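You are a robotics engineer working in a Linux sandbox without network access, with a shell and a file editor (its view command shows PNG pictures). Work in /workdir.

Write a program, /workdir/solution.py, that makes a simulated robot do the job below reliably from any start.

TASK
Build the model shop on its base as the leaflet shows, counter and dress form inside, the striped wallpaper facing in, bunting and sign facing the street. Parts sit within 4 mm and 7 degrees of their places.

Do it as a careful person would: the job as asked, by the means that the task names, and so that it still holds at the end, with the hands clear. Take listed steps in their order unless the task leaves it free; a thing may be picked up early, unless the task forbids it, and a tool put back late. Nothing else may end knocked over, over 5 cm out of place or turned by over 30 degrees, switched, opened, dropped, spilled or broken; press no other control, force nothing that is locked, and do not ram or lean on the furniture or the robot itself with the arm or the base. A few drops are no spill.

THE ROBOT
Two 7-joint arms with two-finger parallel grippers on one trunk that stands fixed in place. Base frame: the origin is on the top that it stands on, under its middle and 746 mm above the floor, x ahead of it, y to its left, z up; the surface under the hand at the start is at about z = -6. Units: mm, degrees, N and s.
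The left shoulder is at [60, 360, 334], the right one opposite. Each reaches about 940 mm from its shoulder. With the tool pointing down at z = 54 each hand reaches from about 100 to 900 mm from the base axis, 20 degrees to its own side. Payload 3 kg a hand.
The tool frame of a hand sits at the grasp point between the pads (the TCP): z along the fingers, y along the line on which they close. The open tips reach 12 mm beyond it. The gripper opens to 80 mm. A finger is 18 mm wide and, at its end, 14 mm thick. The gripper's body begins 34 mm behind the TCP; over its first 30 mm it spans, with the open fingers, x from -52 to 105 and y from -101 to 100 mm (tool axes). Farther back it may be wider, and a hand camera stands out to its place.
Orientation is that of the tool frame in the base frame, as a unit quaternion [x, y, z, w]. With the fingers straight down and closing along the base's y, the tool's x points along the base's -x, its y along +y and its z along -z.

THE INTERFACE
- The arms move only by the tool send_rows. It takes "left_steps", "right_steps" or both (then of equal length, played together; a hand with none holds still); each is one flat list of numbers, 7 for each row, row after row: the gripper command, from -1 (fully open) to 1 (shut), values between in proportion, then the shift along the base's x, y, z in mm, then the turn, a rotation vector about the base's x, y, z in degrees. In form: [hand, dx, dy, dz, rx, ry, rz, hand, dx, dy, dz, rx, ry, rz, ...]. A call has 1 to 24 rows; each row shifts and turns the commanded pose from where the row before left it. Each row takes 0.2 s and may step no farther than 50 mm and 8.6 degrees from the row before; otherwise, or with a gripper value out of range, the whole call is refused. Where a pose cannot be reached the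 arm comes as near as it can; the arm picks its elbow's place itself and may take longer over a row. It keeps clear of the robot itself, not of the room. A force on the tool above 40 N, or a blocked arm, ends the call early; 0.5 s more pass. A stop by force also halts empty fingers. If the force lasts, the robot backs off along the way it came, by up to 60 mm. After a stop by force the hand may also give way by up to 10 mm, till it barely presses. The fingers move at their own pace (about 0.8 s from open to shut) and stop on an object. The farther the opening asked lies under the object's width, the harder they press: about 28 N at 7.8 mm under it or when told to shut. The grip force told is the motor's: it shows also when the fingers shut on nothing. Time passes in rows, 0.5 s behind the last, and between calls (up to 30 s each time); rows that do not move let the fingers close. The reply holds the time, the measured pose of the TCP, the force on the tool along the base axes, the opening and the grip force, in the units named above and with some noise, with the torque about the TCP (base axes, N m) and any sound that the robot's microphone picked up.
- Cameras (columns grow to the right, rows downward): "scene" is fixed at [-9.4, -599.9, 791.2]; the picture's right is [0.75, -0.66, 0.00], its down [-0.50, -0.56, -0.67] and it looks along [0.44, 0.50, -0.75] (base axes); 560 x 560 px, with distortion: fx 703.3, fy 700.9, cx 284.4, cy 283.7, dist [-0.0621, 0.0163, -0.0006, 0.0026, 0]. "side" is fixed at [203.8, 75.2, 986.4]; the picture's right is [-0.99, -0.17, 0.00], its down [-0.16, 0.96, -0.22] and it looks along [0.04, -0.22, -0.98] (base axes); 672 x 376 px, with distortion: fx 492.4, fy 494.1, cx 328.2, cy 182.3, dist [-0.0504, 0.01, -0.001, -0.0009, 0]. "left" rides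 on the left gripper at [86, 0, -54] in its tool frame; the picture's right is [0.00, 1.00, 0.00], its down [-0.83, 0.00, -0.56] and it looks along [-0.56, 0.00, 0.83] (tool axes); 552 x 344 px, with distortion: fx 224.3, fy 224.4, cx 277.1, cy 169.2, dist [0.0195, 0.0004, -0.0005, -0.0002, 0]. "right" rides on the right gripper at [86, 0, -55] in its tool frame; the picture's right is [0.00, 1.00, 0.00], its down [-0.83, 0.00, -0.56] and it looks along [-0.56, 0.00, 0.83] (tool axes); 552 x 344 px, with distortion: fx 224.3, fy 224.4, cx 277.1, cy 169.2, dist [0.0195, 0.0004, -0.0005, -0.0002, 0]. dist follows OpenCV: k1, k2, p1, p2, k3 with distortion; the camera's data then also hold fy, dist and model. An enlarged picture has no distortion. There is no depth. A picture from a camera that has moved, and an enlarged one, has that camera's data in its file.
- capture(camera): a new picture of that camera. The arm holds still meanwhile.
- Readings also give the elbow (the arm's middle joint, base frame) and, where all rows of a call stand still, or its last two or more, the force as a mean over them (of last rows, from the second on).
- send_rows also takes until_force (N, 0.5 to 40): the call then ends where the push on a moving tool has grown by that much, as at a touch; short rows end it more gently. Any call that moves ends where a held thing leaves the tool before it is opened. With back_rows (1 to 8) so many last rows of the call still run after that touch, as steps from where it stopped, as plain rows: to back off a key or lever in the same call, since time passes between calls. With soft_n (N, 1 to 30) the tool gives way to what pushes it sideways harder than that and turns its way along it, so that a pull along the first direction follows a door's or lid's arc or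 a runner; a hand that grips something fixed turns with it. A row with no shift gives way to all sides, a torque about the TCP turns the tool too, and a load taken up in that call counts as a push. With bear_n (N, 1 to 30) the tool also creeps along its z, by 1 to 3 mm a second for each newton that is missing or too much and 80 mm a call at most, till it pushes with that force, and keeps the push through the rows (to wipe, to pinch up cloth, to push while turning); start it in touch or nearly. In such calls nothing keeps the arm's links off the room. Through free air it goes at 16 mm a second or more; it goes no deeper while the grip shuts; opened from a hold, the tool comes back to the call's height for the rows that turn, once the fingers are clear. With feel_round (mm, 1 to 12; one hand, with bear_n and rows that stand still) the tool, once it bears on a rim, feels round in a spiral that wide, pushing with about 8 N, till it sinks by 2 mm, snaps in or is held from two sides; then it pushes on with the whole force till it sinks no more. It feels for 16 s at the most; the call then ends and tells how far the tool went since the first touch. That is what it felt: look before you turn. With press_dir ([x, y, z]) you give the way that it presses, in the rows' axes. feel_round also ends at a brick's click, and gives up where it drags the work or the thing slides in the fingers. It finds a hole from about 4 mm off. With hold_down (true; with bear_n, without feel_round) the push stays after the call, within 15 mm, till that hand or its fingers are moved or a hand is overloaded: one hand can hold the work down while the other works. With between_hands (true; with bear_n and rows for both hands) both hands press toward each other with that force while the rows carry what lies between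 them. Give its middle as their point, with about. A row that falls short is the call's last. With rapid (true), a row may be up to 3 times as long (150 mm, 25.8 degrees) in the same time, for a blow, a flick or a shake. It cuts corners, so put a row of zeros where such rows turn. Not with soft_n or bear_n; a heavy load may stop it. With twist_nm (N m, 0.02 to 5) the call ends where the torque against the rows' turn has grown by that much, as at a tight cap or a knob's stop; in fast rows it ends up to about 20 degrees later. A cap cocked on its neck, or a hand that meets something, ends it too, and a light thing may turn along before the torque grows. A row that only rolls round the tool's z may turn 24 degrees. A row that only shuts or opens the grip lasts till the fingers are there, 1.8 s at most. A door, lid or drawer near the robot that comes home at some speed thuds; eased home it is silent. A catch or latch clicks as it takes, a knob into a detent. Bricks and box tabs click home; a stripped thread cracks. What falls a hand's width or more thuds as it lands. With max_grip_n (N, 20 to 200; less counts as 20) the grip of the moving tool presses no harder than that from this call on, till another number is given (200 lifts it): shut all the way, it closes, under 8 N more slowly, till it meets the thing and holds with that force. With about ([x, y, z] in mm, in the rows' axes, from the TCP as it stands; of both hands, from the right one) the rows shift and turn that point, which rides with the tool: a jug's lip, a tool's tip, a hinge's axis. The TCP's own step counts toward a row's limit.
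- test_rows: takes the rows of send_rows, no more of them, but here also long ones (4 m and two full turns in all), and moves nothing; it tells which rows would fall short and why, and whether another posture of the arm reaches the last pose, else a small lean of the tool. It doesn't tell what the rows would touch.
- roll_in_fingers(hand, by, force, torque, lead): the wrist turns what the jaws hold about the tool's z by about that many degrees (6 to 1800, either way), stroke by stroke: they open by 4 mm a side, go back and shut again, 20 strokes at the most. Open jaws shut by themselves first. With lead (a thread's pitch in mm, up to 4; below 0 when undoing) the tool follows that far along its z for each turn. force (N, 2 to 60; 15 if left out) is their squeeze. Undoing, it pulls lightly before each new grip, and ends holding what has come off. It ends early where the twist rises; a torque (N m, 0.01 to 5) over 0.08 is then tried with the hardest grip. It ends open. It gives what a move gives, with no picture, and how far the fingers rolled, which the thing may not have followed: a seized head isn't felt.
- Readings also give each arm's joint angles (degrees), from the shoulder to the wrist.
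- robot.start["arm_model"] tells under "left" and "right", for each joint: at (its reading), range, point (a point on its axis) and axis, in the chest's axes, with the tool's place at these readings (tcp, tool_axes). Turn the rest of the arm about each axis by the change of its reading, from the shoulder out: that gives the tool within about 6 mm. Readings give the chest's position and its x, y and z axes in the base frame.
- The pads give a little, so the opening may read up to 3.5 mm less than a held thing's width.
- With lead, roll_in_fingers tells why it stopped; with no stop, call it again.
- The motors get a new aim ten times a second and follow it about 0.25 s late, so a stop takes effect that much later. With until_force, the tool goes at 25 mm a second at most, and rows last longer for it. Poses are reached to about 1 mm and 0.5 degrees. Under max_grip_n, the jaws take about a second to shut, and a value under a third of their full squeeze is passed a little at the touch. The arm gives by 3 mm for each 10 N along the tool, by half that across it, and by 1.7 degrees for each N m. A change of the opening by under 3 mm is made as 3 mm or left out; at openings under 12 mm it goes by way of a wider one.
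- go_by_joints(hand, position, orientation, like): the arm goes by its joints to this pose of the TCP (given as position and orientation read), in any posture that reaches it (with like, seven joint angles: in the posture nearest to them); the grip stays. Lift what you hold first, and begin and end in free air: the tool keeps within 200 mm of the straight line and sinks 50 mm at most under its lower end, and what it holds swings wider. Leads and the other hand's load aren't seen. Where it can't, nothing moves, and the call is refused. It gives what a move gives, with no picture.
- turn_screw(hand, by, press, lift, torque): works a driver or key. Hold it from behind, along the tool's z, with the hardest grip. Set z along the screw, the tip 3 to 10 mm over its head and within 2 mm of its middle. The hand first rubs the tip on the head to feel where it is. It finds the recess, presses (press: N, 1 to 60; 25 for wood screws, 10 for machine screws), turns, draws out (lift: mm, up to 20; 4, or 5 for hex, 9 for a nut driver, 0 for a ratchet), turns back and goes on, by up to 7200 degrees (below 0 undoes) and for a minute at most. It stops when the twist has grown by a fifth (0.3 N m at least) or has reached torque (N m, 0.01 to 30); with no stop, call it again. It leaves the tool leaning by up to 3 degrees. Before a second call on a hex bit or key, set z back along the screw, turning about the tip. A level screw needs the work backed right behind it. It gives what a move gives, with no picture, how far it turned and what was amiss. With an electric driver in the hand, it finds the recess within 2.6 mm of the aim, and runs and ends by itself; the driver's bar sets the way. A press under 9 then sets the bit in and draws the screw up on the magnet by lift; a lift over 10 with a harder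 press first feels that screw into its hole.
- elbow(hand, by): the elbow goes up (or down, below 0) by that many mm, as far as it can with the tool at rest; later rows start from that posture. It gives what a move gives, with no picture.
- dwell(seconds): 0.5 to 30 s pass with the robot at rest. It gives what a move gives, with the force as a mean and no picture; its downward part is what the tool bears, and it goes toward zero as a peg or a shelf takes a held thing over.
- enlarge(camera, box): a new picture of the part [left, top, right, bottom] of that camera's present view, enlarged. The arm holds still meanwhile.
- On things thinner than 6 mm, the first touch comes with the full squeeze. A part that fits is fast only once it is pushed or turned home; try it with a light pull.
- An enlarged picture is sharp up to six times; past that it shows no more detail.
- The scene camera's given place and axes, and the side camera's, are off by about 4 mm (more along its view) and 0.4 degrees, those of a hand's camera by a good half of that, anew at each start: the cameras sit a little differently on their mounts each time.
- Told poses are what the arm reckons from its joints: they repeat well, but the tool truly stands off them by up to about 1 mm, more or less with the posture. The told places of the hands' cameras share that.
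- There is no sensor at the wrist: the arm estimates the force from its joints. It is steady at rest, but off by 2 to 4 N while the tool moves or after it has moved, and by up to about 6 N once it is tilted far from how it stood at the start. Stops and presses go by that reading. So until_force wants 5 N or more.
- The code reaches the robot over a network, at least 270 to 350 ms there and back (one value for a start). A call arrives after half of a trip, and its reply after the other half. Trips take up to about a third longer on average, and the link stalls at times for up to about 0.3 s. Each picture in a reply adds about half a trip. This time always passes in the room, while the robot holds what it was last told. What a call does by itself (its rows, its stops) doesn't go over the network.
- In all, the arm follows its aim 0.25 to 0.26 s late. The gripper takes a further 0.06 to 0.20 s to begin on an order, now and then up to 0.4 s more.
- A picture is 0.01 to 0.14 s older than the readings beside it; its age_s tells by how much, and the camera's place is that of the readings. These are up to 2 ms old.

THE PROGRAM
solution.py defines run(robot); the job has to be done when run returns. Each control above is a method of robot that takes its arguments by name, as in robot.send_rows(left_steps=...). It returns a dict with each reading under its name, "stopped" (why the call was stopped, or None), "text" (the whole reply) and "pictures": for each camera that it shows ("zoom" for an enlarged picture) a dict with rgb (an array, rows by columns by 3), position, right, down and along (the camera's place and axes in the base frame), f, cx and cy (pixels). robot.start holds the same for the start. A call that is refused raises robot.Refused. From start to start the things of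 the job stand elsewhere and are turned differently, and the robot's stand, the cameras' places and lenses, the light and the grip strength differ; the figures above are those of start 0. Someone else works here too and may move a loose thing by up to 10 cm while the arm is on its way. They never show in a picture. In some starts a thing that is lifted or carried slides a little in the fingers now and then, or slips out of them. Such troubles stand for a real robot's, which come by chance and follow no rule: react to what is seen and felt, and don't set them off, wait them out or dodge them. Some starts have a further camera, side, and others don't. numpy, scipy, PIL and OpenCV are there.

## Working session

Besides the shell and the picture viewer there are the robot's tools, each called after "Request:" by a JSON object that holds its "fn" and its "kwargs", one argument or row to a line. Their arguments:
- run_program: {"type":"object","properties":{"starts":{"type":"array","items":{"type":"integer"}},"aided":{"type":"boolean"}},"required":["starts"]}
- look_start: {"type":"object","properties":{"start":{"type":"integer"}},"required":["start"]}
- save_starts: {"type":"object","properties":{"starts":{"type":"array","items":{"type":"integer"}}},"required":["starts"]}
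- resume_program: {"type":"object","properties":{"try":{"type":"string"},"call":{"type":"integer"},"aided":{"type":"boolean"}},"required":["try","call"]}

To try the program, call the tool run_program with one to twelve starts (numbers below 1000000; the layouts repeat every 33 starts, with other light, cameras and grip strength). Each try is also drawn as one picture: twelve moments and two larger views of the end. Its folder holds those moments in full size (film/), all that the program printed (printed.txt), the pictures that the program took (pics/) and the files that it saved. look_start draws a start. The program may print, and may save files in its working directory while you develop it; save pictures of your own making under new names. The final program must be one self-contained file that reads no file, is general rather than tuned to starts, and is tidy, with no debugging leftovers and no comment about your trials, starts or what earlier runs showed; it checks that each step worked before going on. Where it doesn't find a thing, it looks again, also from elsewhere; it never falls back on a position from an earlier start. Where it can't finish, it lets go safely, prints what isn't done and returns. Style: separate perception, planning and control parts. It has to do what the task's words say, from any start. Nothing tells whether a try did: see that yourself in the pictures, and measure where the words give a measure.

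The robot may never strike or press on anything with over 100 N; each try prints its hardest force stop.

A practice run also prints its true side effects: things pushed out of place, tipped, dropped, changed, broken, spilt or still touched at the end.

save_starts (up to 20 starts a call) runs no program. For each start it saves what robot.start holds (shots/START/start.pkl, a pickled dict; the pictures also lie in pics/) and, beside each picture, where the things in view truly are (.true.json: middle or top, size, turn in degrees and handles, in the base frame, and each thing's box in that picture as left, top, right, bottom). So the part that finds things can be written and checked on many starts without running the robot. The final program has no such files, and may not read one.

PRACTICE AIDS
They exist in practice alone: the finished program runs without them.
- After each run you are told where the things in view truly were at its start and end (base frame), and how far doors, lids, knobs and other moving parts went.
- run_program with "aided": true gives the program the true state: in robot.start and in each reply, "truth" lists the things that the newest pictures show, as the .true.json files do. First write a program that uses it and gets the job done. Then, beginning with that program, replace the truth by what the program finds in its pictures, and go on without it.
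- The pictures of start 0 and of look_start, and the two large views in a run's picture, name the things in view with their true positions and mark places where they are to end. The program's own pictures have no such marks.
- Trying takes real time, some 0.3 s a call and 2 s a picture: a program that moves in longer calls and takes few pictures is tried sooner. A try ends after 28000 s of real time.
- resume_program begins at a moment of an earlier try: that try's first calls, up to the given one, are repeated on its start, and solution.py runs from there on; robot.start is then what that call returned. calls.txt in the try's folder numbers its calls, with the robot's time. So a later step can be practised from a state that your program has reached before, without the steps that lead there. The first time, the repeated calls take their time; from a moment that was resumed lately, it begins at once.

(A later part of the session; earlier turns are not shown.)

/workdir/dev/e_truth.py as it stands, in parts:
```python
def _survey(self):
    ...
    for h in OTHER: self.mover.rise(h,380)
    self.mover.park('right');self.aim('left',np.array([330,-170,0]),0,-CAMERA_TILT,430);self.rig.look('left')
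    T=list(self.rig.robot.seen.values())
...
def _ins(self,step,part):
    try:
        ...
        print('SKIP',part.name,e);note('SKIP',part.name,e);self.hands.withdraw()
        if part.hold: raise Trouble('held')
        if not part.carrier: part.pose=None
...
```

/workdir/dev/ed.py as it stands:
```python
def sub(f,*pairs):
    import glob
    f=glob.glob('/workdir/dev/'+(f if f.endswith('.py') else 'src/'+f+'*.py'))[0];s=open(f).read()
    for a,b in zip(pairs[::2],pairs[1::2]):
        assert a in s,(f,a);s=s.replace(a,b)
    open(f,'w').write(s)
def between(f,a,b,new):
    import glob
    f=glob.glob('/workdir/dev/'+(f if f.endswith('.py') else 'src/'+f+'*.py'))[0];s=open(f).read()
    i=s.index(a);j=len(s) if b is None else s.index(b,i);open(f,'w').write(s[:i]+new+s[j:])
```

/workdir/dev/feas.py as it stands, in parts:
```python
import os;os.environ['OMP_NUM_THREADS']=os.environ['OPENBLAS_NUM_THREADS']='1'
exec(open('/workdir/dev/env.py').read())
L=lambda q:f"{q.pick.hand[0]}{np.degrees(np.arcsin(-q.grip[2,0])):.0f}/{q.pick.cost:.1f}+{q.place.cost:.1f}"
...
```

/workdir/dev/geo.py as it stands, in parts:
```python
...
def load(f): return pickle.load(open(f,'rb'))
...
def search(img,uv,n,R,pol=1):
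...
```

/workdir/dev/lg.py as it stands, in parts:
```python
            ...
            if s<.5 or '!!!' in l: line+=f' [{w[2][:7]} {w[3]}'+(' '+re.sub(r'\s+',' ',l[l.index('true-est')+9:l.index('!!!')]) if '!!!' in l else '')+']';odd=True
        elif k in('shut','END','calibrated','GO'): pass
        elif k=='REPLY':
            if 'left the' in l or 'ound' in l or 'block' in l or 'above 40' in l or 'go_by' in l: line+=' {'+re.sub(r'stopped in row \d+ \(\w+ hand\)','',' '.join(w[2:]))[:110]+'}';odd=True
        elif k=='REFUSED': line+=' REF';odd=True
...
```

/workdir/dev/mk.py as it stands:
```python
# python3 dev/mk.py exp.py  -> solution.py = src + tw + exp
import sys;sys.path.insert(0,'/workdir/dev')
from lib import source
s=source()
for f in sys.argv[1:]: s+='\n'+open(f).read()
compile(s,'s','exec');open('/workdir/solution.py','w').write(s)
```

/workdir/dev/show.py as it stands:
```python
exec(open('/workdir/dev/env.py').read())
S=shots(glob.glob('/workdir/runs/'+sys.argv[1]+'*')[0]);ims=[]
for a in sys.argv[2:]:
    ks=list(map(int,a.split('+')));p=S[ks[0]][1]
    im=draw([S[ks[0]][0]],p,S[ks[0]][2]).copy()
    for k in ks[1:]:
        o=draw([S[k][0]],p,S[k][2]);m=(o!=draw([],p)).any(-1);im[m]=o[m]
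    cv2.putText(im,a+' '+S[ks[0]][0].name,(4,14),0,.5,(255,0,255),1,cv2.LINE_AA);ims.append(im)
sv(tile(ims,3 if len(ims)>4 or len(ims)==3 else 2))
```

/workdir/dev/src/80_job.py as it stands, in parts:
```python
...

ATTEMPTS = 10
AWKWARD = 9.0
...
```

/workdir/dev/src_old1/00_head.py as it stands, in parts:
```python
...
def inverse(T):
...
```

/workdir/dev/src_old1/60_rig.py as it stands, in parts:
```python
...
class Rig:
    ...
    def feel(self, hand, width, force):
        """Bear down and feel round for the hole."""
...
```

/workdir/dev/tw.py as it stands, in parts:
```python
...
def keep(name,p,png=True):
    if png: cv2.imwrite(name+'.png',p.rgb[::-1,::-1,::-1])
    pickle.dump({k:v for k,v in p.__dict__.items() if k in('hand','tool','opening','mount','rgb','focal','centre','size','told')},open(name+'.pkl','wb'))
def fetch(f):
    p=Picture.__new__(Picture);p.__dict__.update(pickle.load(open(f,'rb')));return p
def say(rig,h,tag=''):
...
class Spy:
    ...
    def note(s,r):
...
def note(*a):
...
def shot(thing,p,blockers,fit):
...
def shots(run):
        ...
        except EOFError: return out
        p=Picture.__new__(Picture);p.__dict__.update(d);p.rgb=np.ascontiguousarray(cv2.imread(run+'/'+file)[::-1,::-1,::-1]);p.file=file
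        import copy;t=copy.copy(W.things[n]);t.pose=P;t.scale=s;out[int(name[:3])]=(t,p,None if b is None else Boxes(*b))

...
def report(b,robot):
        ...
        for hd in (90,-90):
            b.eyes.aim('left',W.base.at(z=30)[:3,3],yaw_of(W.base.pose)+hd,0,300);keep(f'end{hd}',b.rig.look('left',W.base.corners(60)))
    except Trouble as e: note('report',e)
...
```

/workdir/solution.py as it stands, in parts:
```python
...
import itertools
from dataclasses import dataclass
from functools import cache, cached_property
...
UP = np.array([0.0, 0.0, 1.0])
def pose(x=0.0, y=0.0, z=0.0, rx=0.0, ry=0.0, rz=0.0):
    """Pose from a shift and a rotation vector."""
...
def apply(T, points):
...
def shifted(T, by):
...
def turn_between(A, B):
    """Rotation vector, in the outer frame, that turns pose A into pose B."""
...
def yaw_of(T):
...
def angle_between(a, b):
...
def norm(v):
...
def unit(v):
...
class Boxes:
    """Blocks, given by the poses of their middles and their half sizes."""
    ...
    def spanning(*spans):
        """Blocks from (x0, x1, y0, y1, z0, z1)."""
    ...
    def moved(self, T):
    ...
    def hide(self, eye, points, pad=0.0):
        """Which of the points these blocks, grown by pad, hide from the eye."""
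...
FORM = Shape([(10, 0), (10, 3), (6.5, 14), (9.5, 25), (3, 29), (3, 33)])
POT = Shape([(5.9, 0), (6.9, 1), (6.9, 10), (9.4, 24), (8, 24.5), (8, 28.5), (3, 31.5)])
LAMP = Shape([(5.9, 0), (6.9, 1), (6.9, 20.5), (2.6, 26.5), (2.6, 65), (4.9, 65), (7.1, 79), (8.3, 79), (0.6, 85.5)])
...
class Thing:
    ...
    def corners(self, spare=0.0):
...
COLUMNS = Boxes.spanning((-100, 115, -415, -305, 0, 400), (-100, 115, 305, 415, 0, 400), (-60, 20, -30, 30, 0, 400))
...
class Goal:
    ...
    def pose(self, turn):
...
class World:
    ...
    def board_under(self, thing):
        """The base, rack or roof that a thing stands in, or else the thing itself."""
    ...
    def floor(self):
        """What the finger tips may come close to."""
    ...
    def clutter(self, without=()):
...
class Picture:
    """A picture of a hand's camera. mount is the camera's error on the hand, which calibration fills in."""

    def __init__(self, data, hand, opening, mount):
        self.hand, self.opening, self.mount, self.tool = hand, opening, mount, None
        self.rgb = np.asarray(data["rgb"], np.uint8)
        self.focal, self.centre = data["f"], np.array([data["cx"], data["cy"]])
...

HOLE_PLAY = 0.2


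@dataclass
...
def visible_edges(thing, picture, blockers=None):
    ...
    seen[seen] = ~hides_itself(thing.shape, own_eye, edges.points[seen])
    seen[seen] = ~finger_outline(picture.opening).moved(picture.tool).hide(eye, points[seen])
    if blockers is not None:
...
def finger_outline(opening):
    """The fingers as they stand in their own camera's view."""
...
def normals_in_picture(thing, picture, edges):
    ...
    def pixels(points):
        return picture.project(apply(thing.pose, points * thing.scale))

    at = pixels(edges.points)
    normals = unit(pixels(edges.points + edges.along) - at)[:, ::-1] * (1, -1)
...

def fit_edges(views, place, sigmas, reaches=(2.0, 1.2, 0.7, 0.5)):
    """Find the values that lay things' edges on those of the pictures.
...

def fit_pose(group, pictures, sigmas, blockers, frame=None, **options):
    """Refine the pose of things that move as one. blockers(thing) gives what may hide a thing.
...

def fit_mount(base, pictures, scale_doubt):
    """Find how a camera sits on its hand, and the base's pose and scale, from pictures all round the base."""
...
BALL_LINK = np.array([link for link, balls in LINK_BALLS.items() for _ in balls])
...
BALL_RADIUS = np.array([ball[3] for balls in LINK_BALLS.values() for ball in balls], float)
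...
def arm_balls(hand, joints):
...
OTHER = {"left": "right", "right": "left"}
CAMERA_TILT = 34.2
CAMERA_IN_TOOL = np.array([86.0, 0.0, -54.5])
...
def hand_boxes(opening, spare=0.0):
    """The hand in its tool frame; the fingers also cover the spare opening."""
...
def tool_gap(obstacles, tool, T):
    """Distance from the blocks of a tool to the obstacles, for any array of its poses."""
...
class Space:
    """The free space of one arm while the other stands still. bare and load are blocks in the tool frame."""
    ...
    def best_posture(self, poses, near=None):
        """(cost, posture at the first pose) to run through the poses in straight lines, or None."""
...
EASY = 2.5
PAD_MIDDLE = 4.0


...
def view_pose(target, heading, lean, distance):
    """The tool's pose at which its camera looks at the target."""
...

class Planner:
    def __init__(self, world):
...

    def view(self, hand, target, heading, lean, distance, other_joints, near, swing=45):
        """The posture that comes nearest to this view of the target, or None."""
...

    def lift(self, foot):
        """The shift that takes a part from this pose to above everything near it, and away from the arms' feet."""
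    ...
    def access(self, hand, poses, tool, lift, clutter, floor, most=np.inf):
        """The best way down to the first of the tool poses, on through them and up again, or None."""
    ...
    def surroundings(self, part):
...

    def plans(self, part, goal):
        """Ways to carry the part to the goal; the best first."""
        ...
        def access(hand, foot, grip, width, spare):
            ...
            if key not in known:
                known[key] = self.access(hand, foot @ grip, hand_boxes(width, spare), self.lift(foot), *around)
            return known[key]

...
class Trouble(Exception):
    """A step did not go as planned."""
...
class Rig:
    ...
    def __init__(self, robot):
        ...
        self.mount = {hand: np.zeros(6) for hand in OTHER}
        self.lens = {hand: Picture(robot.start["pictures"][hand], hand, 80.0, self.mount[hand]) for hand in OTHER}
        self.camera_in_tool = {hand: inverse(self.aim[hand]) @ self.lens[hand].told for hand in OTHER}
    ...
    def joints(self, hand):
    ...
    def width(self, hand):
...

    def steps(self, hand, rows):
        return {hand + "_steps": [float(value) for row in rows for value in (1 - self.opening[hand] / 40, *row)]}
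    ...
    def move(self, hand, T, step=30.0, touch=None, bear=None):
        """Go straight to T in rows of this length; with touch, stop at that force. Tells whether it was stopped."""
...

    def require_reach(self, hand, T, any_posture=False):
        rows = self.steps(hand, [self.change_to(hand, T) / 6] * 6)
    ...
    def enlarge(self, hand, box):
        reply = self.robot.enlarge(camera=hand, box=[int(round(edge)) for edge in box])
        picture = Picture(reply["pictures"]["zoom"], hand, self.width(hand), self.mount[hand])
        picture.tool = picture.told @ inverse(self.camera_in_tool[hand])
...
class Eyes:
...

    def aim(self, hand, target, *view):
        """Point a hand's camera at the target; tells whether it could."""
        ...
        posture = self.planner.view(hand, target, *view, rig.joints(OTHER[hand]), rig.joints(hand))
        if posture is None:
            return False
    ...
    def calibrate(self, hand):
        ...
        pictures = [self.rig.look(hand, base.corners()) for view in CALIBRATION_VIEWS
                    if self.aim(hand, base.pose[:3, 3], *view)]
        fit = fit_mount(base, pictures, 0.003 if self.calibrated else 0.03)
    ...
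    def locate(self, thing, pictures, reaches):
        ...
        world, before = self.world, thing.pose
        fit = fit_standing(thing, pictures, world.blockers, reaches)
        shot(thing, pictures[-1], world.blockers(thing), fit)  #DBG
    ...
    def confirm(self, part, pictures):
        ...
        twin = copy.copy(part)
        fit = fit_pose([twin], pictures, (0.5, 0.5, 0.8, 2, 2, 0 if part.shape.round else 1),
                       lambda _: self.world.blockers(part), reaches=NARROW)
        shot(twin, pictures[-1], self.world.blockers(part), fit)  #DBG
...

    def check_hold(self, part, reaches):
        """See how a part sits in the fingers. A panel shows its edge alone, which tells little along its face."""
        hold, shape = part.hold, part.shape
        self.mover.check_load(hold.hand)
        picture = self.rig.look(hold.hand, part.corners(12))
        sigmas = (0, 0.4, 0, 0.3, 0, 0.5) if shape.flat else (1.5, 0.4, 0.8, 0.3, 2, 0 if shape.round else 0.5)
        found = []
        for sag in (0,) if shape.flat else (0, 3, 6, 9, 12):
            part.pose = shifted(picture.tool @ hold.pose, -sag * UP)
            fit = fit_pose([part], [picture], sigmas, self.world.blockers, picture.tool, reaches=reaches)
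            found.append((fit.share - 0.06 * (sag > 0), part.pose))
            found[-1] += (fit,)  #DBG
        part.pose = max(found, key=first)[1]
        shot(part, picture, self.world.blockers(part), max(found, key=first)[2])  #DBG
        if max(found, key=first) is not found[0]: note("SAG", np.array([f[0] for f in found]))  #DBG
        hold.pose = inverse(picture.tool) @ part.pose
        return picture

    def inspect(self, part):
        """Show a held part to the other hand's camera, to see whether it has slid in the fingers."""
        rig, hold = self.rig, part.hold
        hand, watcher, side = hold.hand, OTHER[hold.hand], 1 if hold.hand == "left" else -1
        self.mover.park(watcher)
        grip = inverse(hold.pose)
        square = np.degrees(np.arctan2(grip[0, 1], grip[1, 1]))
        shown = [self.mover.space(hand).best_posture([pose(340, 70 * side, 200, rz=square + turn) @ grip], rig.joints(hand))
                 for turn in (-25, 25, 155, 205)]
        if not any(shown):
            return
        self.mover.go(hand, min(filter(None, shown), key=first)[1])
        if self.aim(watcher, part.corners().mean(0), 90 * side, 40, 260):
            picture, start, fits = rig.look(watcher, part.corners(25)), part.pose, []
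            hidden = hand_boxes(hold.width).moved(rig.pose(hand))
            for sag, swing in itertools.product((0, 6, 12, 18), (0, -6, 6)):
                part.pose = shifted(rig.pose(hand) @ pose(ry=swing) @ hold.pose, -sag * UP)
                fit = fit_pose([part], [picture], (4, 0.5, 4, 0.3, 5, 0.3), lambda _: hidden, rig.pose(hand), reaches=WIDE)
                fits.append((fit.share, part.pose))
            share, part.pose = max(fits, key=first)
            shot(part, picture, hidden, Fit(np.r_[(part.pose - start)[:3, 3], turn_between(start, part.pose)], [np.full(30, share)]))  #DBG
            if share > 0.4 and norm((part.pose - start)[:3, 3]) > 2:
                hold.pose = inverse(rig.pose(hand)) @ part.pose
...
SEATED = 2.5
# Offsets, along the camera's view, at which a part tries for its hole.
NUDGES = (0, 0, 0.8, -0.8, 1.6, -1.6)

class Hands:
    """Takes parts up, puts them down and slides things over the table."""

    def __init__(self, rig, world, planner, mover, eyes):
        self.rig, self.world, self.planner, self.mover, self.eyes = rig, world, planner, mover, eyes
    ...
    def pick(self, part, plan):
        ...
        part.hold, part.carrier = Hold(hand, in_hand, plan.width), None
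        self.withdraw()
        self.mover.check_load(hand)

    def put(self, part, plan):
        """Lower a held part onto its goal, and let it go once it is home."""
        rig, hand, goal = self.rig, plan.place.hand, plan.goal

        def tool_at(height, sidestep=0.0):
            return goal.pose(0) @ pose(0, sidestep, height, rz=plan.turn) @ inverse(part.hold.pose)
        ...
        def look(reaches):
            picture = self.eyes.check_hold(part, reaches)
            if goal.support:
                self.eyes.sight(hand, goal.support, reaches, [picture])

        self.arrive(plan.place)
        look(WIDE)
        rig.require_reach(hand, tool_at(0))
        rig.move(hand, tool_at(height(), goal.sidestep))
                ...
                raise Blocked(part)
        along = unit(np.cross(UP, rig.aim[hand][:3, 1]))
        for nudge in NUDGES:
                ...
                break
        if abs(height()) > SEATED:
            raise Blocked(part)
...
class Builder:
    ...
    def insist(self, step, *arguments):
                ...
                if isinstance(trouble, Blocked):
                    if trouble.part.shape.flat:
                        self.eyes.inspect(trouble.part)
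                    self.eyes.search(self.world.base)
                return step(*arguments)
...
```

View /workdir/tmp/a.png

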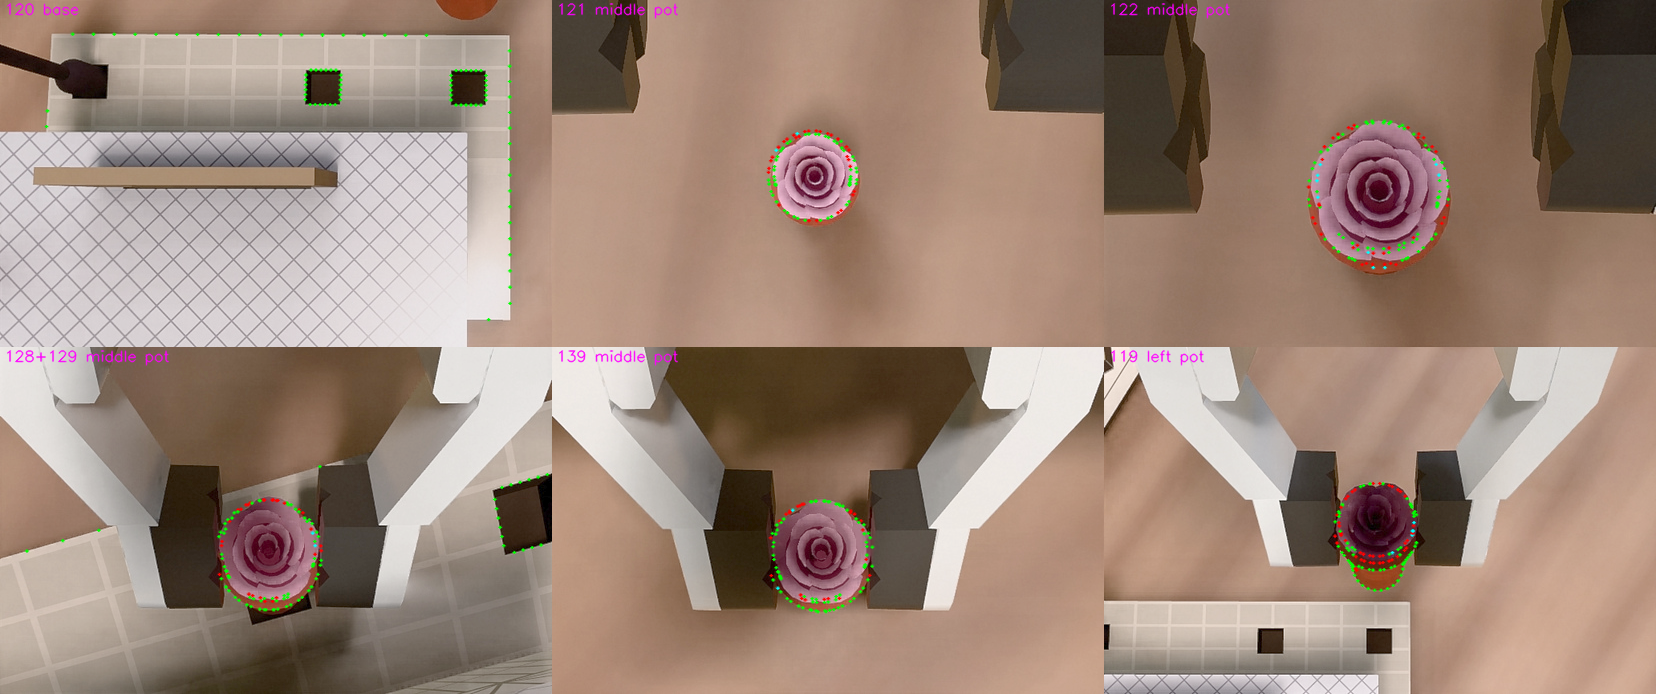

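View /workdir/tmp/m.png

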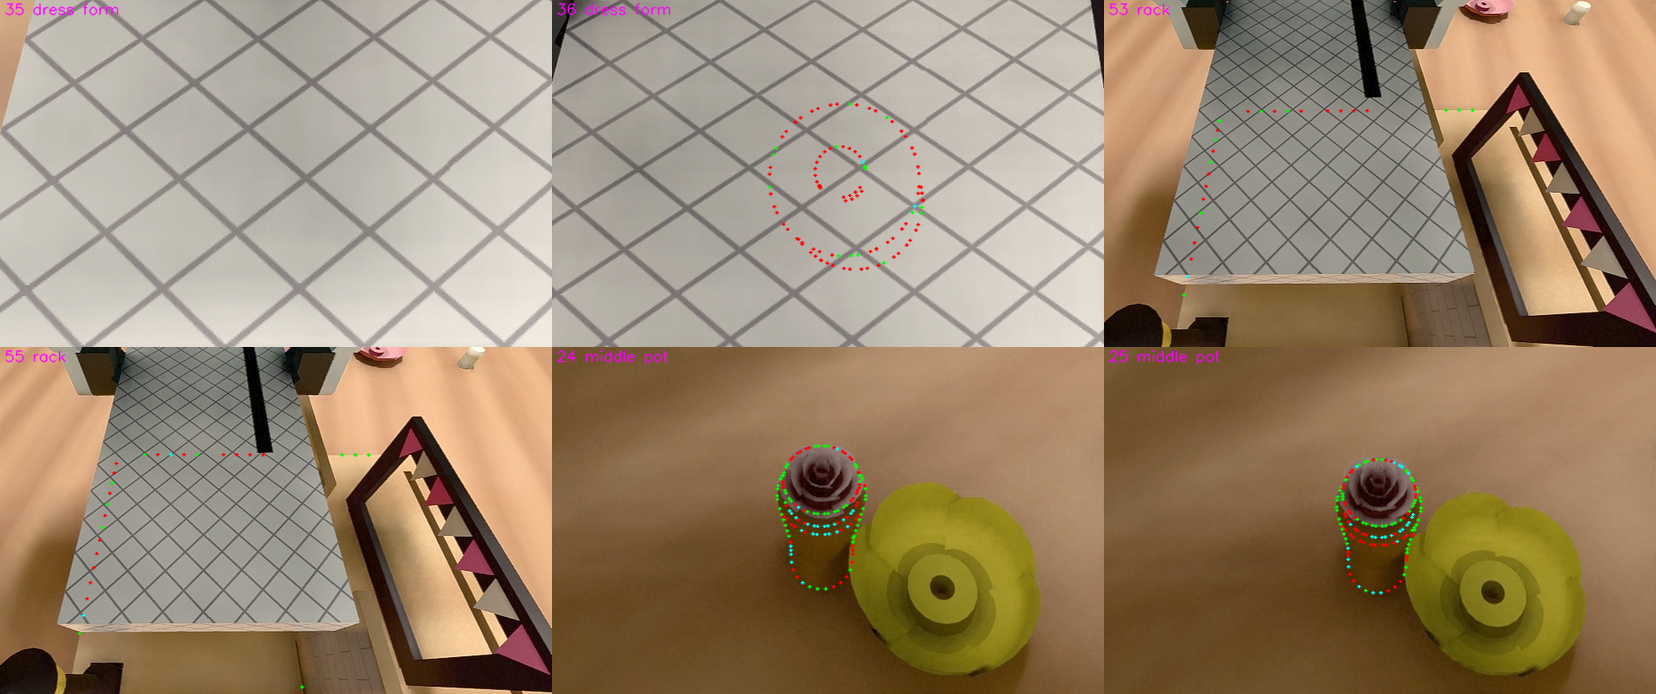

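```bash
cd /workdir && grep -A60 "==== chimney" runs/023_start8/log.txt | grep "pushed\|fit" | sed -n '6,40p' | cut -c1-125 | sed 's/  */ /g'; grep "_pot\|_lamp" runs/023_start10/log.txt | awk '{print $3,$4}' | tr '\n' ' '; python3 dev/show.py 023_start8 92+93 93 96+97 107+108 && cp tmp/m.png tmp/a.png; python3 dev/show.py 023_start17 20 21 23 27 29 31
```

```text
 545 fit 092_chimney 1.00/40 [-0.05 -0.03 0.03 -0.09 0.04 0.02] true-est [ 0.3 0.4 -0.1] tilt 0
 545 fit 093_roof 0.89/148 [-0.02 -0.39 -0.31 0.01 -0.01 -0.01] true-est [ 0.7 -0.3 0.1] tilt 0
 549 pushed 0 8.0 8.499 [-1.8 -3.8 0.8] True [-0.23 0.84]
 551 pushed 0 14.0 8.599 [-1.1 -4.1 1.3] True [0.13 1.36]
 552 fit 094_chimney 1.00/40 [ 0.08 -0.04 -0.05 -0.12 0.02 0.04] true-est [ 0.1 -0.2 -0.4] tilt 1
 552 fit 095_roof 0.91/149 [ 0.56 0.27 -0.11 0.02 -0.01 0.03] true-est [ 0.1 -0.6 -0.1] tilt 0
 556 pushed 0 8.0 8.363 [ 0.8 -1.2 1. ] True [0.2 0.23]
 558 pushed 0 14.0 8.563 [ 0.8 -2.1 2.6] True [0.23 1.37]
 560 fit 096_chimney 0.97/40 [ 0.02 -0. -0.02 -0.08 0.05 0.02] true-est [ 0.4 0.4 -0.9] tilt 1
 560 fit 097_roof 0.90/149 [-0.41 -0.3 -0.06 0.02 -0.02 -0.02] true-est [ 0.5 -0.3 -0.2] tilt 0
 564 pushed 0.8 8.0 8.488 [ 1.9 -3.5 2. ] True [-0.02 -0.05]
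 565 pushed 0.8 14.0 8.488 [ 0.7 -3. 2.2] True [0.13 0.43]
 567 fit 098_chimney 0.91/48 [-0.08 -0.1 0.06 -0.14 0.06 -0.07] true-est [ 0. -0.1 -0.3] tilt 1
 567 fit 099_roof 0.91/149 [ 0.52 0.15 -0.04 0.04 -0.01 0.01] true-est [ 0. -0.4 -0.2] tilt 0
 571 pushed -0.8 8.0 8.514 [ 0.1 -3.3 1.3] True [-0.54 1.37]
 573 pushed -0.8 14.0 8.614 [ 1.3 -2.6 1.8] True [-0.18 1.89]
 574 fit 100_chimney 0.95/48 [-0.04 -0.05 0.01 -0.11 0.01 -0.07] true-est [ 0.3 -0.3 -0.8] tilt 0
 574 fit 101_roof 0.95/147 [ 0.02 -0.16 0.07 0. -0.03 -0.02] true-est [ 1. -0.3 -0.3] tilt 0
 578 pushed 1.6 8.0 8.598 [ 0.2 -2.4 0. ] True [-0.02 -1.79]
 580 pushed 1.6 14.0 8.598 [-0.3 -3.5 1.4] True [ 0.16 -0.49]
 581 fit 102_chimney 0.93/48 [-0.04 -0.03 0.04 -0.12 0.05 -0.07] true-est [ 0.2 -0.3 -0.2] tilt 0
 581 fit 103_roof 0.93/137 [ 0.45 0.16 -0.12 0.02 -0.03 0.01] true-est [ 0.5 -0.4 -0.1] tilt 0
 585 pushed -1.6 8.0 8.555 [-0.4 -3.3 1. ] True [0.1 1.97]
 587 pushed -1.6 14.0 8.355 [-0.3 -2.1 1.5] True [0.4 2.61]
 610 fit 104_chimney 0.96/48 [ 0.12 -0. -0.09 -0.06 -0.05 -0.09] true-est [ 0.4 0.3 -0.4] tilt 0
 610 fit 105_roof 0.71/186 [-0.73 -0.27 -0.18 0.05 0.01 0.45] true-est [ 0.6 -0.2 -0.1] tilt 0
 617 fit 106_chimney 0.96/48 [-0.11 -0.02 0.03 -0.06 0.06 -0.05] true-est [ 0.2 0.5 -0.6] tilt 0
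 617 fit 107_roof 0.93/146 [-0.08 -0.22 -0.12 0.01 0.02 0.02] true-est [ 0.7 0. -0.2] tilt 0
 623 pushed 0 8.0 -0.183 [-0.5 -1.7 0.1] True [0.41 0.37]
 628 fit 108_roof 0.92/120 [-0.16 0.79 -0.33 0.01 -0.01 -0.06] true-est [0.8 0.2 0.1] tilt 0
 628 fit 109_chimney 0.97/46 [-0.19 -0.51 -0.23 0.52 0.33 0.14] true-est [ 0.5 0.2 -0.8] tilt 0
 638 fit 110_rack 0.93/276 [-0.34 0.21 -0.48 -0.05 -0. 0.03] true-est [ 0.4 0. -0.2] tilt 0
 640 fit 111_rack 0.59/290 [ 0.34 -0.05 -0.64 -0.05 -0.04 -0.03] true-est [ 0. 0.1 -0.1] tilt 0
 644 fit 112_rack 0.76/244 [ 0.18 -0.25 -0.45 -0.01 -0.01 0.02] true-est [-0.1 0.3 -0.3] tilt 0
 655 fit 113_sign 0.89/49 [ 0. -0.22 0. -0.04 -0. -0.05] true-est [-0.5 -0. -0.8] tilt 0
096_lamp 0.87/127 098_lamp 0.79/127 101_lamp 0.78/98 102_left_pot 0.63/130 103_left_pot 0.00/258 104_middle_pot 0.56/132 105_middle_pot 0.50/274 106_middle_pot 0.64/266 107_middle_pot 0.73/123 109_middle_pot 0.73/124 112_middle_pot 0.60/110 
```

View /workdir/tmp/a.png

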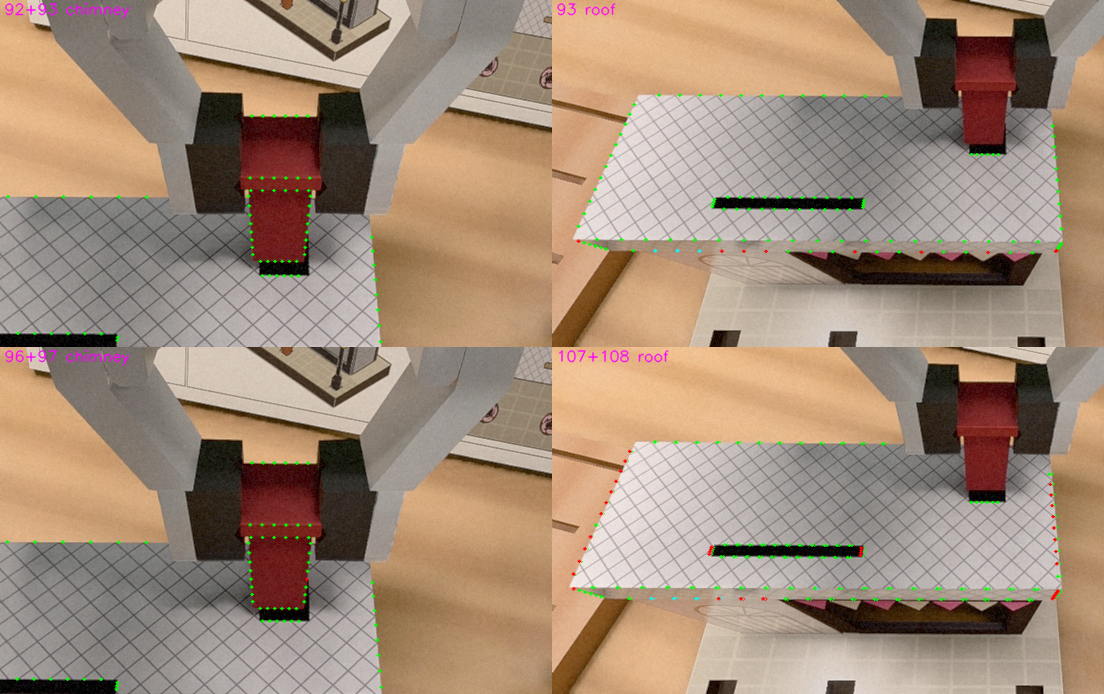

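View /workdir/tmp/m.png

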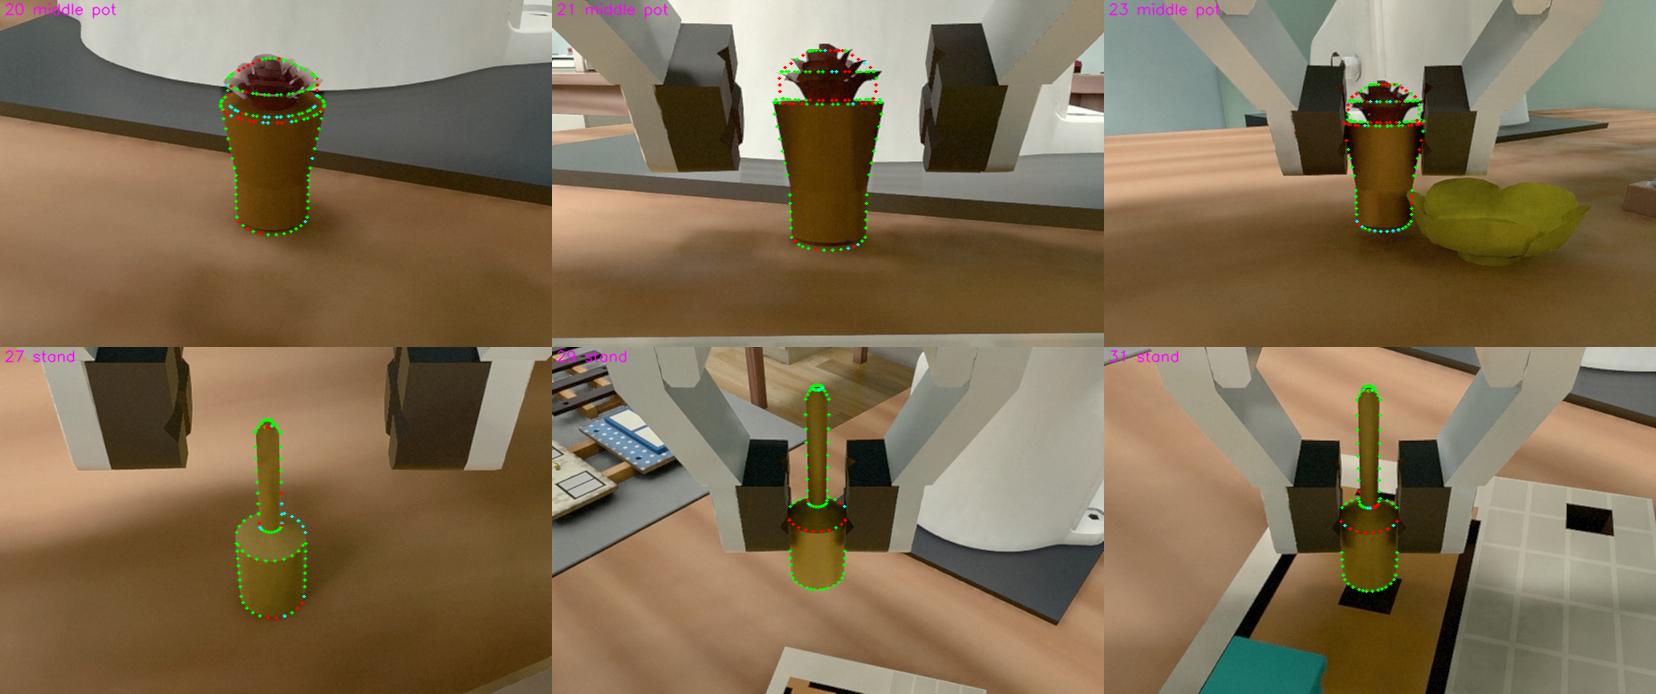

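```bash
cd /workdir && cat > dev/pushes.py <<'E'
import sys,glob,re,collections
D=collections.defaultdict(list)
for f in sorted(sum((glob.glob('/workdir/runs/'+a+'/log.txt') for a in sys.argv[1:]),[])):
    cur=None
    for l in open(f):
        m=re.search(r'==== (.*) (left|right) [\d.]+ lean (\S+) to (\w+)',l)
        if m:
            cur=[f'L{float(m[3]):.0f}'] if abs(float(m[3]))>1 else []
            if m[4]!='None': D[m[1].replace('left ','').replace('right ','').replace('middle ','')].append(cur)
        m=re.search(r'(pushed|felt) \S+ \S+ (\S+) .*\[([^\]]*)\]',l)
        if m and cur is not None and len(cur)<5: cur.append(m[1][0]+f"{float(m[2]):.1f}"+('('+','.join(f'{float(x):.1f}' for x in m[3].split())+')' if float(m[2])>2 or m[1]=='felt' else ''))
for k,v in D.items(): print(k,' | '.join(' '.join(c) for c in v if c and c[-1][0]!='L'))
E
python3 dev/pushes.py '022*' '023*'
```

```text
counter L-30 p8.3(0.1,-0.4) p-0.0 | L-30 p-0.3 | L12 p8.8(0.4,0.1) p8.5(0.2,0.1) p0.7 | L-12 p-0.3 | L-30 p6.5(-0.6,-0.5) p-0.5 | L-30 p-0.4 | L12 p0.3 | L-12 p-0.2
stand p-0.9 | L12 p-0.7 | p-0.3 | p-1.5
dress form L-22 p0.5 | L12 p-0.8 | L12 p-0.8
long wall p0.6 | p-0.5 | p-0.1
wall L12 p6.8(-0.0,-0.3) p0.3 | p8.3(0.3,-0.3) p8.2(0.3,-1.1) p0.8 | L-12 p-0.3 | p-0.5 | p7.5(-0.5,0.1) p6.9(-0.8,-0.7) p6.3(-0.4,-0.0) p-0.6 | L-12 p7.1(-0.1,0.3) p-0.6 | p-0.0
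window p0.4 | p-0.2
gate L-12 p0.5 | L-12 p-0.4 | L-12 p7.1(-0.1,0.5) p6.7(-0.1,0.5) p-0.1
roof L-12 p0.5 | L-30 p0.2 | p-5.0 | L-1 p-5.4 | L-2 p-5.0 | L-3 p-5.1 | L-12 p-0.4
chimney L-30 p1.3 | L-58 p-0.5 | L-12 p8.5(-0.2,0.8) p8.6(0.1,1.4) p8.4(0.2,0.2) p8.6(0.2,1.4) | L-12 p-0.2
sign p-0.3 | p-0.3 | p-0.5
lamp p1.0 | p0.2 | p0.7
pot L-40 p2.9(0.2,-0.5) p2.7(0.3,-0.3) p3.3(-0.1,-0.2) p3.1(-0.1,-0.1) | L30 p0.1 | L-22 p9.7(0.2,0.2) p9.0(0.3,0.4) p8.9(-0.2,-0.3) p8.4(0.1,0.1) | L-21 p7.6(0.4,-0.3) p7.0(0.7,0.3) p7.3(0.1,0.2) p6.9(0.3,1.0) | L-23 p1.6 | L-40 p6.6(0.2,-0.5) p6.1(0.8,-0.3) p5.4(0.2,-0.0) p4.7(0.1,-0.8)
```

```bash
cd /workdir && cat > tmp/p.py <<'E'
import sys;sys.path.insert(0,'/workdir/dev')
from ed import *
sub('10','(8, 24.5), (8, 28.5), (3, 31.5)','(5.5, 24.2), (8.6, 28.5), (2.5, 31.8)')
sub('30','''mount is the camera's error on the hand, which calibration fills in."""

    def __init__(self, data, hand, opening, mount):
        self.hand, self.opening, self.mount, self.tool = hand, opening, mount, None
''','''

    mount: the camera's error on the hand, which calibration fills in.
    tool: the pose of that hand; robot: blocks for the parts of the robot that may stand in the view.
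    """

    def __init__(self, data, mount):
        self.mount, self.tool, self.robot = mount, None, None
''','camera. \n','camera.\n')
sub('32','~finger_outline(picture.opening).moved(picture.tool).hide','~picture.robot.hide')
sub('60','Picture(robot.start["pictures"][hand], hand, 80.0, self.mount[hand])','Picture(robot.start["pictures"][hand], self.mount[hand])',
'Picture(reply["pictures"]["zoom"], hand, self.width(hand), self.mount[hand])','Picture(reply["pictures"]["zoom"], self.mount[hand])',
'''        return picture

    def look''','''        picture.robot = finger_outline(self.width(hand)).moved(picture.tool) + self.body(OTHER[hand])
        return picture

    def look''','''    def steps(''','''    def body(self, hand):
        """Blocks that cover this arm with its hand, and the fixed parts of the robot."""
        links = BALL_LINK <= 6
        balls = np.c_[arm_balls(hand, self.joints(hand))[links], BALL_RADIUS[links]]
        cubes = Boxes.spanning(*[np.add.outer(ball[:3], (-ball[3], ball[3])) for ball in balls])
        return cubes + hand_boxes(self.width(hand)).moved(self.pose(hand)) + COLUMNS

    def steps(''')
between('50','    def view(','    def lift(','''    def view(self, hand, points, wishes, hiders, other_joints, near):
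        """The posture that shows the points nearly as one of the wishes (heading, lean, distance) asks, or None."""
        space = Space(hand, self.world.clutter() + self.world.floor(), other_joints, hand_boxes(80))
        best = (np.inf, None)
        changes = itertools.product(np.arange(-45, 46, 22.5), (0, -17, 17, -34), (0, 50, 110, 200))
        changes = sorted((abs(c[0]) / 40 + abs(c[1]) / 15 + c[2] / 70, c) for c in changes)
        for (price, change), wish in itertools.product(changes, wishes):
            T = view_pose(points.mean(0), *np.add(wish, change))
            hidden = hiders.hide(apply(T, CAMERA_IN_TOOL), points).mean()
            price += 6 * hidden
            if price + 1 < best[0] and hidden < 0.75 and tool_gap(space.obstacles, space.bare, T) > 30:
                found = space.best_posture([T], near)
                if found and found[0] + price < best[0]:
                    best = found[0] + price, found[1]
        return best[1]

''')
sub('50','class Planner:','''def blindness(tool, foot, clutter):
    """0 where a hand's camera sees a part's foot well; more where it looks along the part, or is hidden."""
    eye = apply(tool, CAMERA_IN_TOOL)
    return 1.5 * (angle_between(eye - foot[:3, 3], foot[:3, 2]) < 24) + 4 * clutter.hide(eye, apply(foot, [12 * UP]), 4)[0]


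class Planner:''','''    def plans(self''','''    def grasp(self, hand, foot, grip, tool, around, most=np.inf):
        """The best access to a part whose foot is at this pose, or None."""
        price = blindness(foot @ grip, foot, around[0])
        found = self.access(hand, foot @ grip, tool, self.lift(foot), *around, most - price)
        return found and replace(found, cost=found.cost + price)

    def plans(self''','self.access(hand, foot @ grip, hand_boxes(width, spare), self.lift(foot), *around)','self.grasp(hand, foot, grip, hand_boxes(width, spare), around)',
'''self.access(hand, foot @ grip, hand_boxes(width, spare),
                                                          self.lift(foot), *around, most - price)''','self.grasp(hand, foot, grip, hand_boxes(width, spare), around, most - price)')
sub('00','import dataclass','import dataclass, replace')
between('70','    def aim(','        if posture is None','''    def aim(self, hand, points, *wishes, hiders=Boxes.spanning()):
        """Point a hand's camera at the points; tells whether it could."""
        rig = self.rig
        posture = self.planner.view(hand, np.atleast_2d(points), wishes, hiders + rig.body(OTHER[hand]),
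                                    rig.joints(OTHER[hand]), rig.joints(hand))
''')
sub('70','self.aim(hand, base.pose[:3, 3], *view)','self.aim(hand, base.corners(), view)')
between('70','    def check_hold(',None,'''    def check_hold(self, part, reaches):
        """See how a part sits in the fingers. A panel shows its edge alone, which tells nothing along its face."""
        hold, shape = part.hold, part.shape
        self.mover.check_load(hold.hand)
        picture = self.rig.look(hold.hand, part.corners(12))
        side_on = not shape.flat and not blindness(picture.tool, part.pose, self.world.clutter([part]))
        sigmas = (0, 0.4, 0, 0.3, 0, 0.5) if shape.flat else (1.2, 0.4, 0.7 * side_on, 0.3, 3 if side_on else 0.5, 0.5)
        part.pose = picture.tool @ hold.pose
        fit = fit_held(part, picture.tool, picture, sigmas, self.world.blockers(part), reaches,
                       sags=range(0, 13, 3) if side_on else [0])
        shot(part, picture, self.world.blockers(part), fit)  #DBG
        if fit.share > 0.4:
            hold.pose = inverse(picture.tool) @ part.pose
        return picture

    def inspect(self, part, board=None):
        """Have the other hand's camera see from the side how a held part hangs, and stands to a board."""
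        rig, hold = self.rig, part.hold
        self.mover.check_load(hold.hand)
        watcher, tool, blockers = OTHER[hold.hand], rig.pose(hold.hand), self.world.blockers(part)
        back, across = rig.joints(watcher), np.degrees(np.arctan2(tool[1, 1], tool[0, 1]))
        if not self.aim(watcher, part.corners(), (across, 30, 260), (across + 180, 30, 260), hiders=blockers):
            note("NOVIEW")  #DBG
            return
        picture = rig.look(watcher, part.corners(22), most=6)
        if board:
            twin = copy.copy(board)
            fit = fit_standing(twin, [picture, rig.look(watcher, board.corners(6))], self.world.blockers(board), WIDE)
            note("watcher off", fit.values, fit.share)  #DBG
            if fit.share > 0.6:
                picture.told = board.pose @ inverse(twin.pose) @ picture.told
        fit = fit_held(part, tool, picture, (3, 0.2, 3, 0.2, 6, 0), blockers, WIDE,
                       sags=(0, 6, 12, 18), swings=(0, -10, 10, -25, 25))
        shot(part, picture, blockers, fit)  #DBG
        note("inspected", fit.share, (part.pose - tool @ hold.pose)[:3, 3], turn_between(tool @ hold.pose, part.pose))  #DBG
        if fit.share > 0.4:
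            hold.pose = inverse(tool) @ part.pose
        self.mover.go(watcher, back)

''')
sub('70','fit_standing(thing, pictures, world.blockers, reaches)','fit_standing(thing, pictures, world.blockers(thing), reaches)','''fit_pose([twin], pictures, (0.5, 0.5, 0.8, 2, 2, 0 if part.shape.round else 1),
                       lambda _: self.world.blockers(part), reaches=NARROW)''','fit_pose(twin, pictures, (0.5, 0.5, 0.8, 2, 2, 1), self.world.blockers(part), NARROW, part.pose)')
between('32','def fit_pose','def fit_mount','''def fit_pose(thing, pictures, sigmas, blockers, reaches, frame):
    """Refine a thing's pose. sigmas: x, y, z, rx, ry, rz in the frame, and perhaps the scale."""
    start, scale = inverse(frame) @ thing.pose, thing.scale
    spin = start[:3, 2] * thing.shape.round

    def place(values):
        thing.pose = frame @ pose(*values[:3], *(values[3:6] - spin * (spin @ values[3:6]))) @ start
        thing.scale = scale * (1 + values[6:].sum())

    return fit_edges([(thing, picture, blockers) for picture in pictures], place, np.maximum(sigmas, 1e-4), reaches)


def fit_standing(thing, pictures, blockers, reaches):
    """Refine the pose of a thing that rests on a level; height and tilt take up the arm's own errors."""
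    return fit_pose(thing, pictures, (3, 3, 0.8, 0.1, 0.1, 3), blockers, reaches, pose(*thing.pose[:3, 3]))


def fit_held(part, tool, picture, sigmas, blockers, reaches, sags, swings=(0,)):
    """Refine the pose of a held part, which may have sagged and swung between the pads."""
    pads = pose(*apply(tool, PAD_MIDDLE * UP), rz=np.degrees(np.arctan2(-tool[0, 1], tool[1, 1])))
    start, found = inverse(pads) @ part.pose, []
    for sag, swing in itertools.product(sags, swings):
        part.pose = pads @ pose(z=-sag, ry=swing) @ start
        fit = fit_pose(part, [picture], np.maximum(sigmas, (0, 0, 1.5 * (sag > 0), 0, 0, 0)), blockers, reaches, pads)
        found.append((fit.share - 0.1 * bool(sag or swing), fit, part.pose))
    _, fit, part.pose = max(found, key=first)
    if fit is not found[0][1]: note("SAG", np.array([f[0] for f in found]))  #DBG
    return fit


''')
sub('50','PAD_MIDDLE = 4.0\n','');sub('32','HOLE_PLAY = 0.2\n','HOLE_PLAY = 0.2\nPAD_MIDDLE = 4.0\n','sigmas, reaches=(2.0, 1.2, 0.7, 0.5))','sigmas, reaches)')
sub('60','    def require_reach','''    def feel(self, hand, width):
        """Bear down and feel round for a hole."""
        self.reply = self.robot.send_rows(**self.steps(hand, np.zeros((3, 6))), bear_n=8, feel_round=width,
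                                          press_dir=[0, 0, -1])
        self.aim[hand] = shifted(self.aim[hand], (self.pose(hand) - self.aim[hand])[:3, 3])

    def require_reach''')
between('75','        along = unit(','        if abs(height()) > SEATED','''        for attempt, spiral in enumerate(SPIRALS):
            if attempt:
                rig.move(hand, shifted(rig.aim[hand], (goal.entry + 5 - height()) * UP), 2.5)
            look(NARROW)
            if board and (attempt % 2 or blindness(tool_at(0), goal.pose(0), self.planner.surroundings(part)[0])):
                self.eyes.inspect(part, board)
            check_grip()
            rig.move(hand, tool_at(goal.entry + 3), 2, TOUCH)
            for force in (TOUCH, TOUCH if part.shape.round else FIRM):
                if height() > SEATED:
                    rig.move(hand, tool_at(-5), 1.2, force)
                    note("pushed", attempt, force, height(), rig.force(hand), bool(rig.reply["stopped"]), (inverse(goal.pose(0)) @ part.pose)[:2, 3])  #DBG
            if board and spiral and height() > goal.entry - SEATED:
                rig.feel(hand, spiral)
                note("felt", attempt, spiral, height(), (inverse(goal.pose(0)) @ part.pose)[:2, 3])  #DBG
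            if height() < SEATED:
                break
''')
between('75','# Offsets, along','\n\n\nclass Hands','# How wide a part feels round for its hole, try by try.\nSPIRALS = (0, 0, 2.5, 4)')
sub('75','''        self.arrive(plan.place)
        look(WIDE)
''','''        def check_grip():
            slip = part.hold.pose @ plan.grip
            if norm(slip[:3, 3]) > 6 or norm(turn_between(np.eye(4), slip)) > 6:
                raise Trouble(f"the {part.name} has slid in the fingers")

        self.arrive(plan.place)
        look(WIDE)
        check_grip()
''','''            if goal.support:
                self.eyes.sight(hand, goal.support,''','''            if board:
                self.eyes.sight(hand, board,''','''plan.place.hand, plan.goal
''','''plan.place.hand, plan.goal
        board = goal.support and self.world.board_under(goal.support)
''','''        self.withdraw()
        self.mover.check_load(hand)''','''        note("lift")  #DBG
        self.withdraw()
        self.mover.check_load(hand)''')
sub('80','''                    if trouble.part.shape.flat:
                        self.eyes.inspect(trouble.part)
''','''                    self.eyes.inspect(trouble.part)
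''')
sub('tw.py',"'hand','tool','opening','mount'","'tool','mount'","yaw_of(W.base.pose)+hd,0,300)","(yaw_of(W.base.pose)+hd,0,300))",
"p.__dict__.update(pickle.load(open(f,'rb')));return p","p.__dict__.update(pickle.load(open(f,'rb')));return fix(p)\ndef fix(p):\n    p.robot=Boxes(*p.rb) if hasattr(p,'rb') else finger_outline(p.opening).moved(p.tool)+COLUMNS;return p",
"p.__dict__.update(d);","p.__dict__.update(d);fix(p);","'told')},open","'told')}|{'rb':(p.robot.poses.astype('f'),p.robot.halves)},open","'told')}\n","'told')}|{'rb':(p.robot.poses.astype('f'),p.robot.halves)}\n")
sub('e_truth.py',"0,-CAMERA_TILT,430)","(0,-CAMERA_TILT,430))","if part.hold: raise","if any(p.hold for p in self.world.parts): raise")
sub('lg.py',"elif k in('shut',","elif k=='lift': line+=' ^'+w[0]\n        elif k in('shut',","line+=' {'+re.sub","line+=' {'+w[0]+re.sub")
E
python3 tmp/p.py; cat > dev/names.py <<'E'
# undefined global names and unknown attributes, roughly
import ast,builtins,sys,symtable
src=open('/workdir/solution.py').read();top=symtable.symtable(src,'s','exec');G={s.get_name() for s in top.get_symbols() if s.is_assigned() or s.is_imported() or s.is_namespace()}
used=set()
def walk(t):
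    for s in t.get_symbols():
        if s.is_global() and s.is_referenced():
            used.add(s.get_name())
            if s.get_name() not in G and not hasattr(builtins,s.get_name()): print('undefined',s.get_name(),'in',t.get_name())
    for c in t.get_children(): walk(c)
walk(top)
if len(sys.argv)>1: print('unused',G-used)
E
python3 dev/mk.py dev/tw.py dev/e_truth.py && sed -i 's/^ATTEMPTS = 10/ATTEMPTS = 4/' solution.py; python3 dev/names.py; python3 dev/feas.py 8 1
```

```text
8 29s [15.4] slide base[10. 55.]-120 ->10.0 20s NOASIDE(roof) slide roof[-19. -34.]0 chimney:r-22/0.2+5.4 sign:r12/0.6+6.0 middle pot:l30/3.7+1.9
1 28s counter:r-12/1.0+5.5 [40.0] slide base[114.  71.]120 ->10.1 18s aside(chimney r30/3.1+0.3) sign:l0/0.4+6.1 middle pot:r30/2.2+1.6
```

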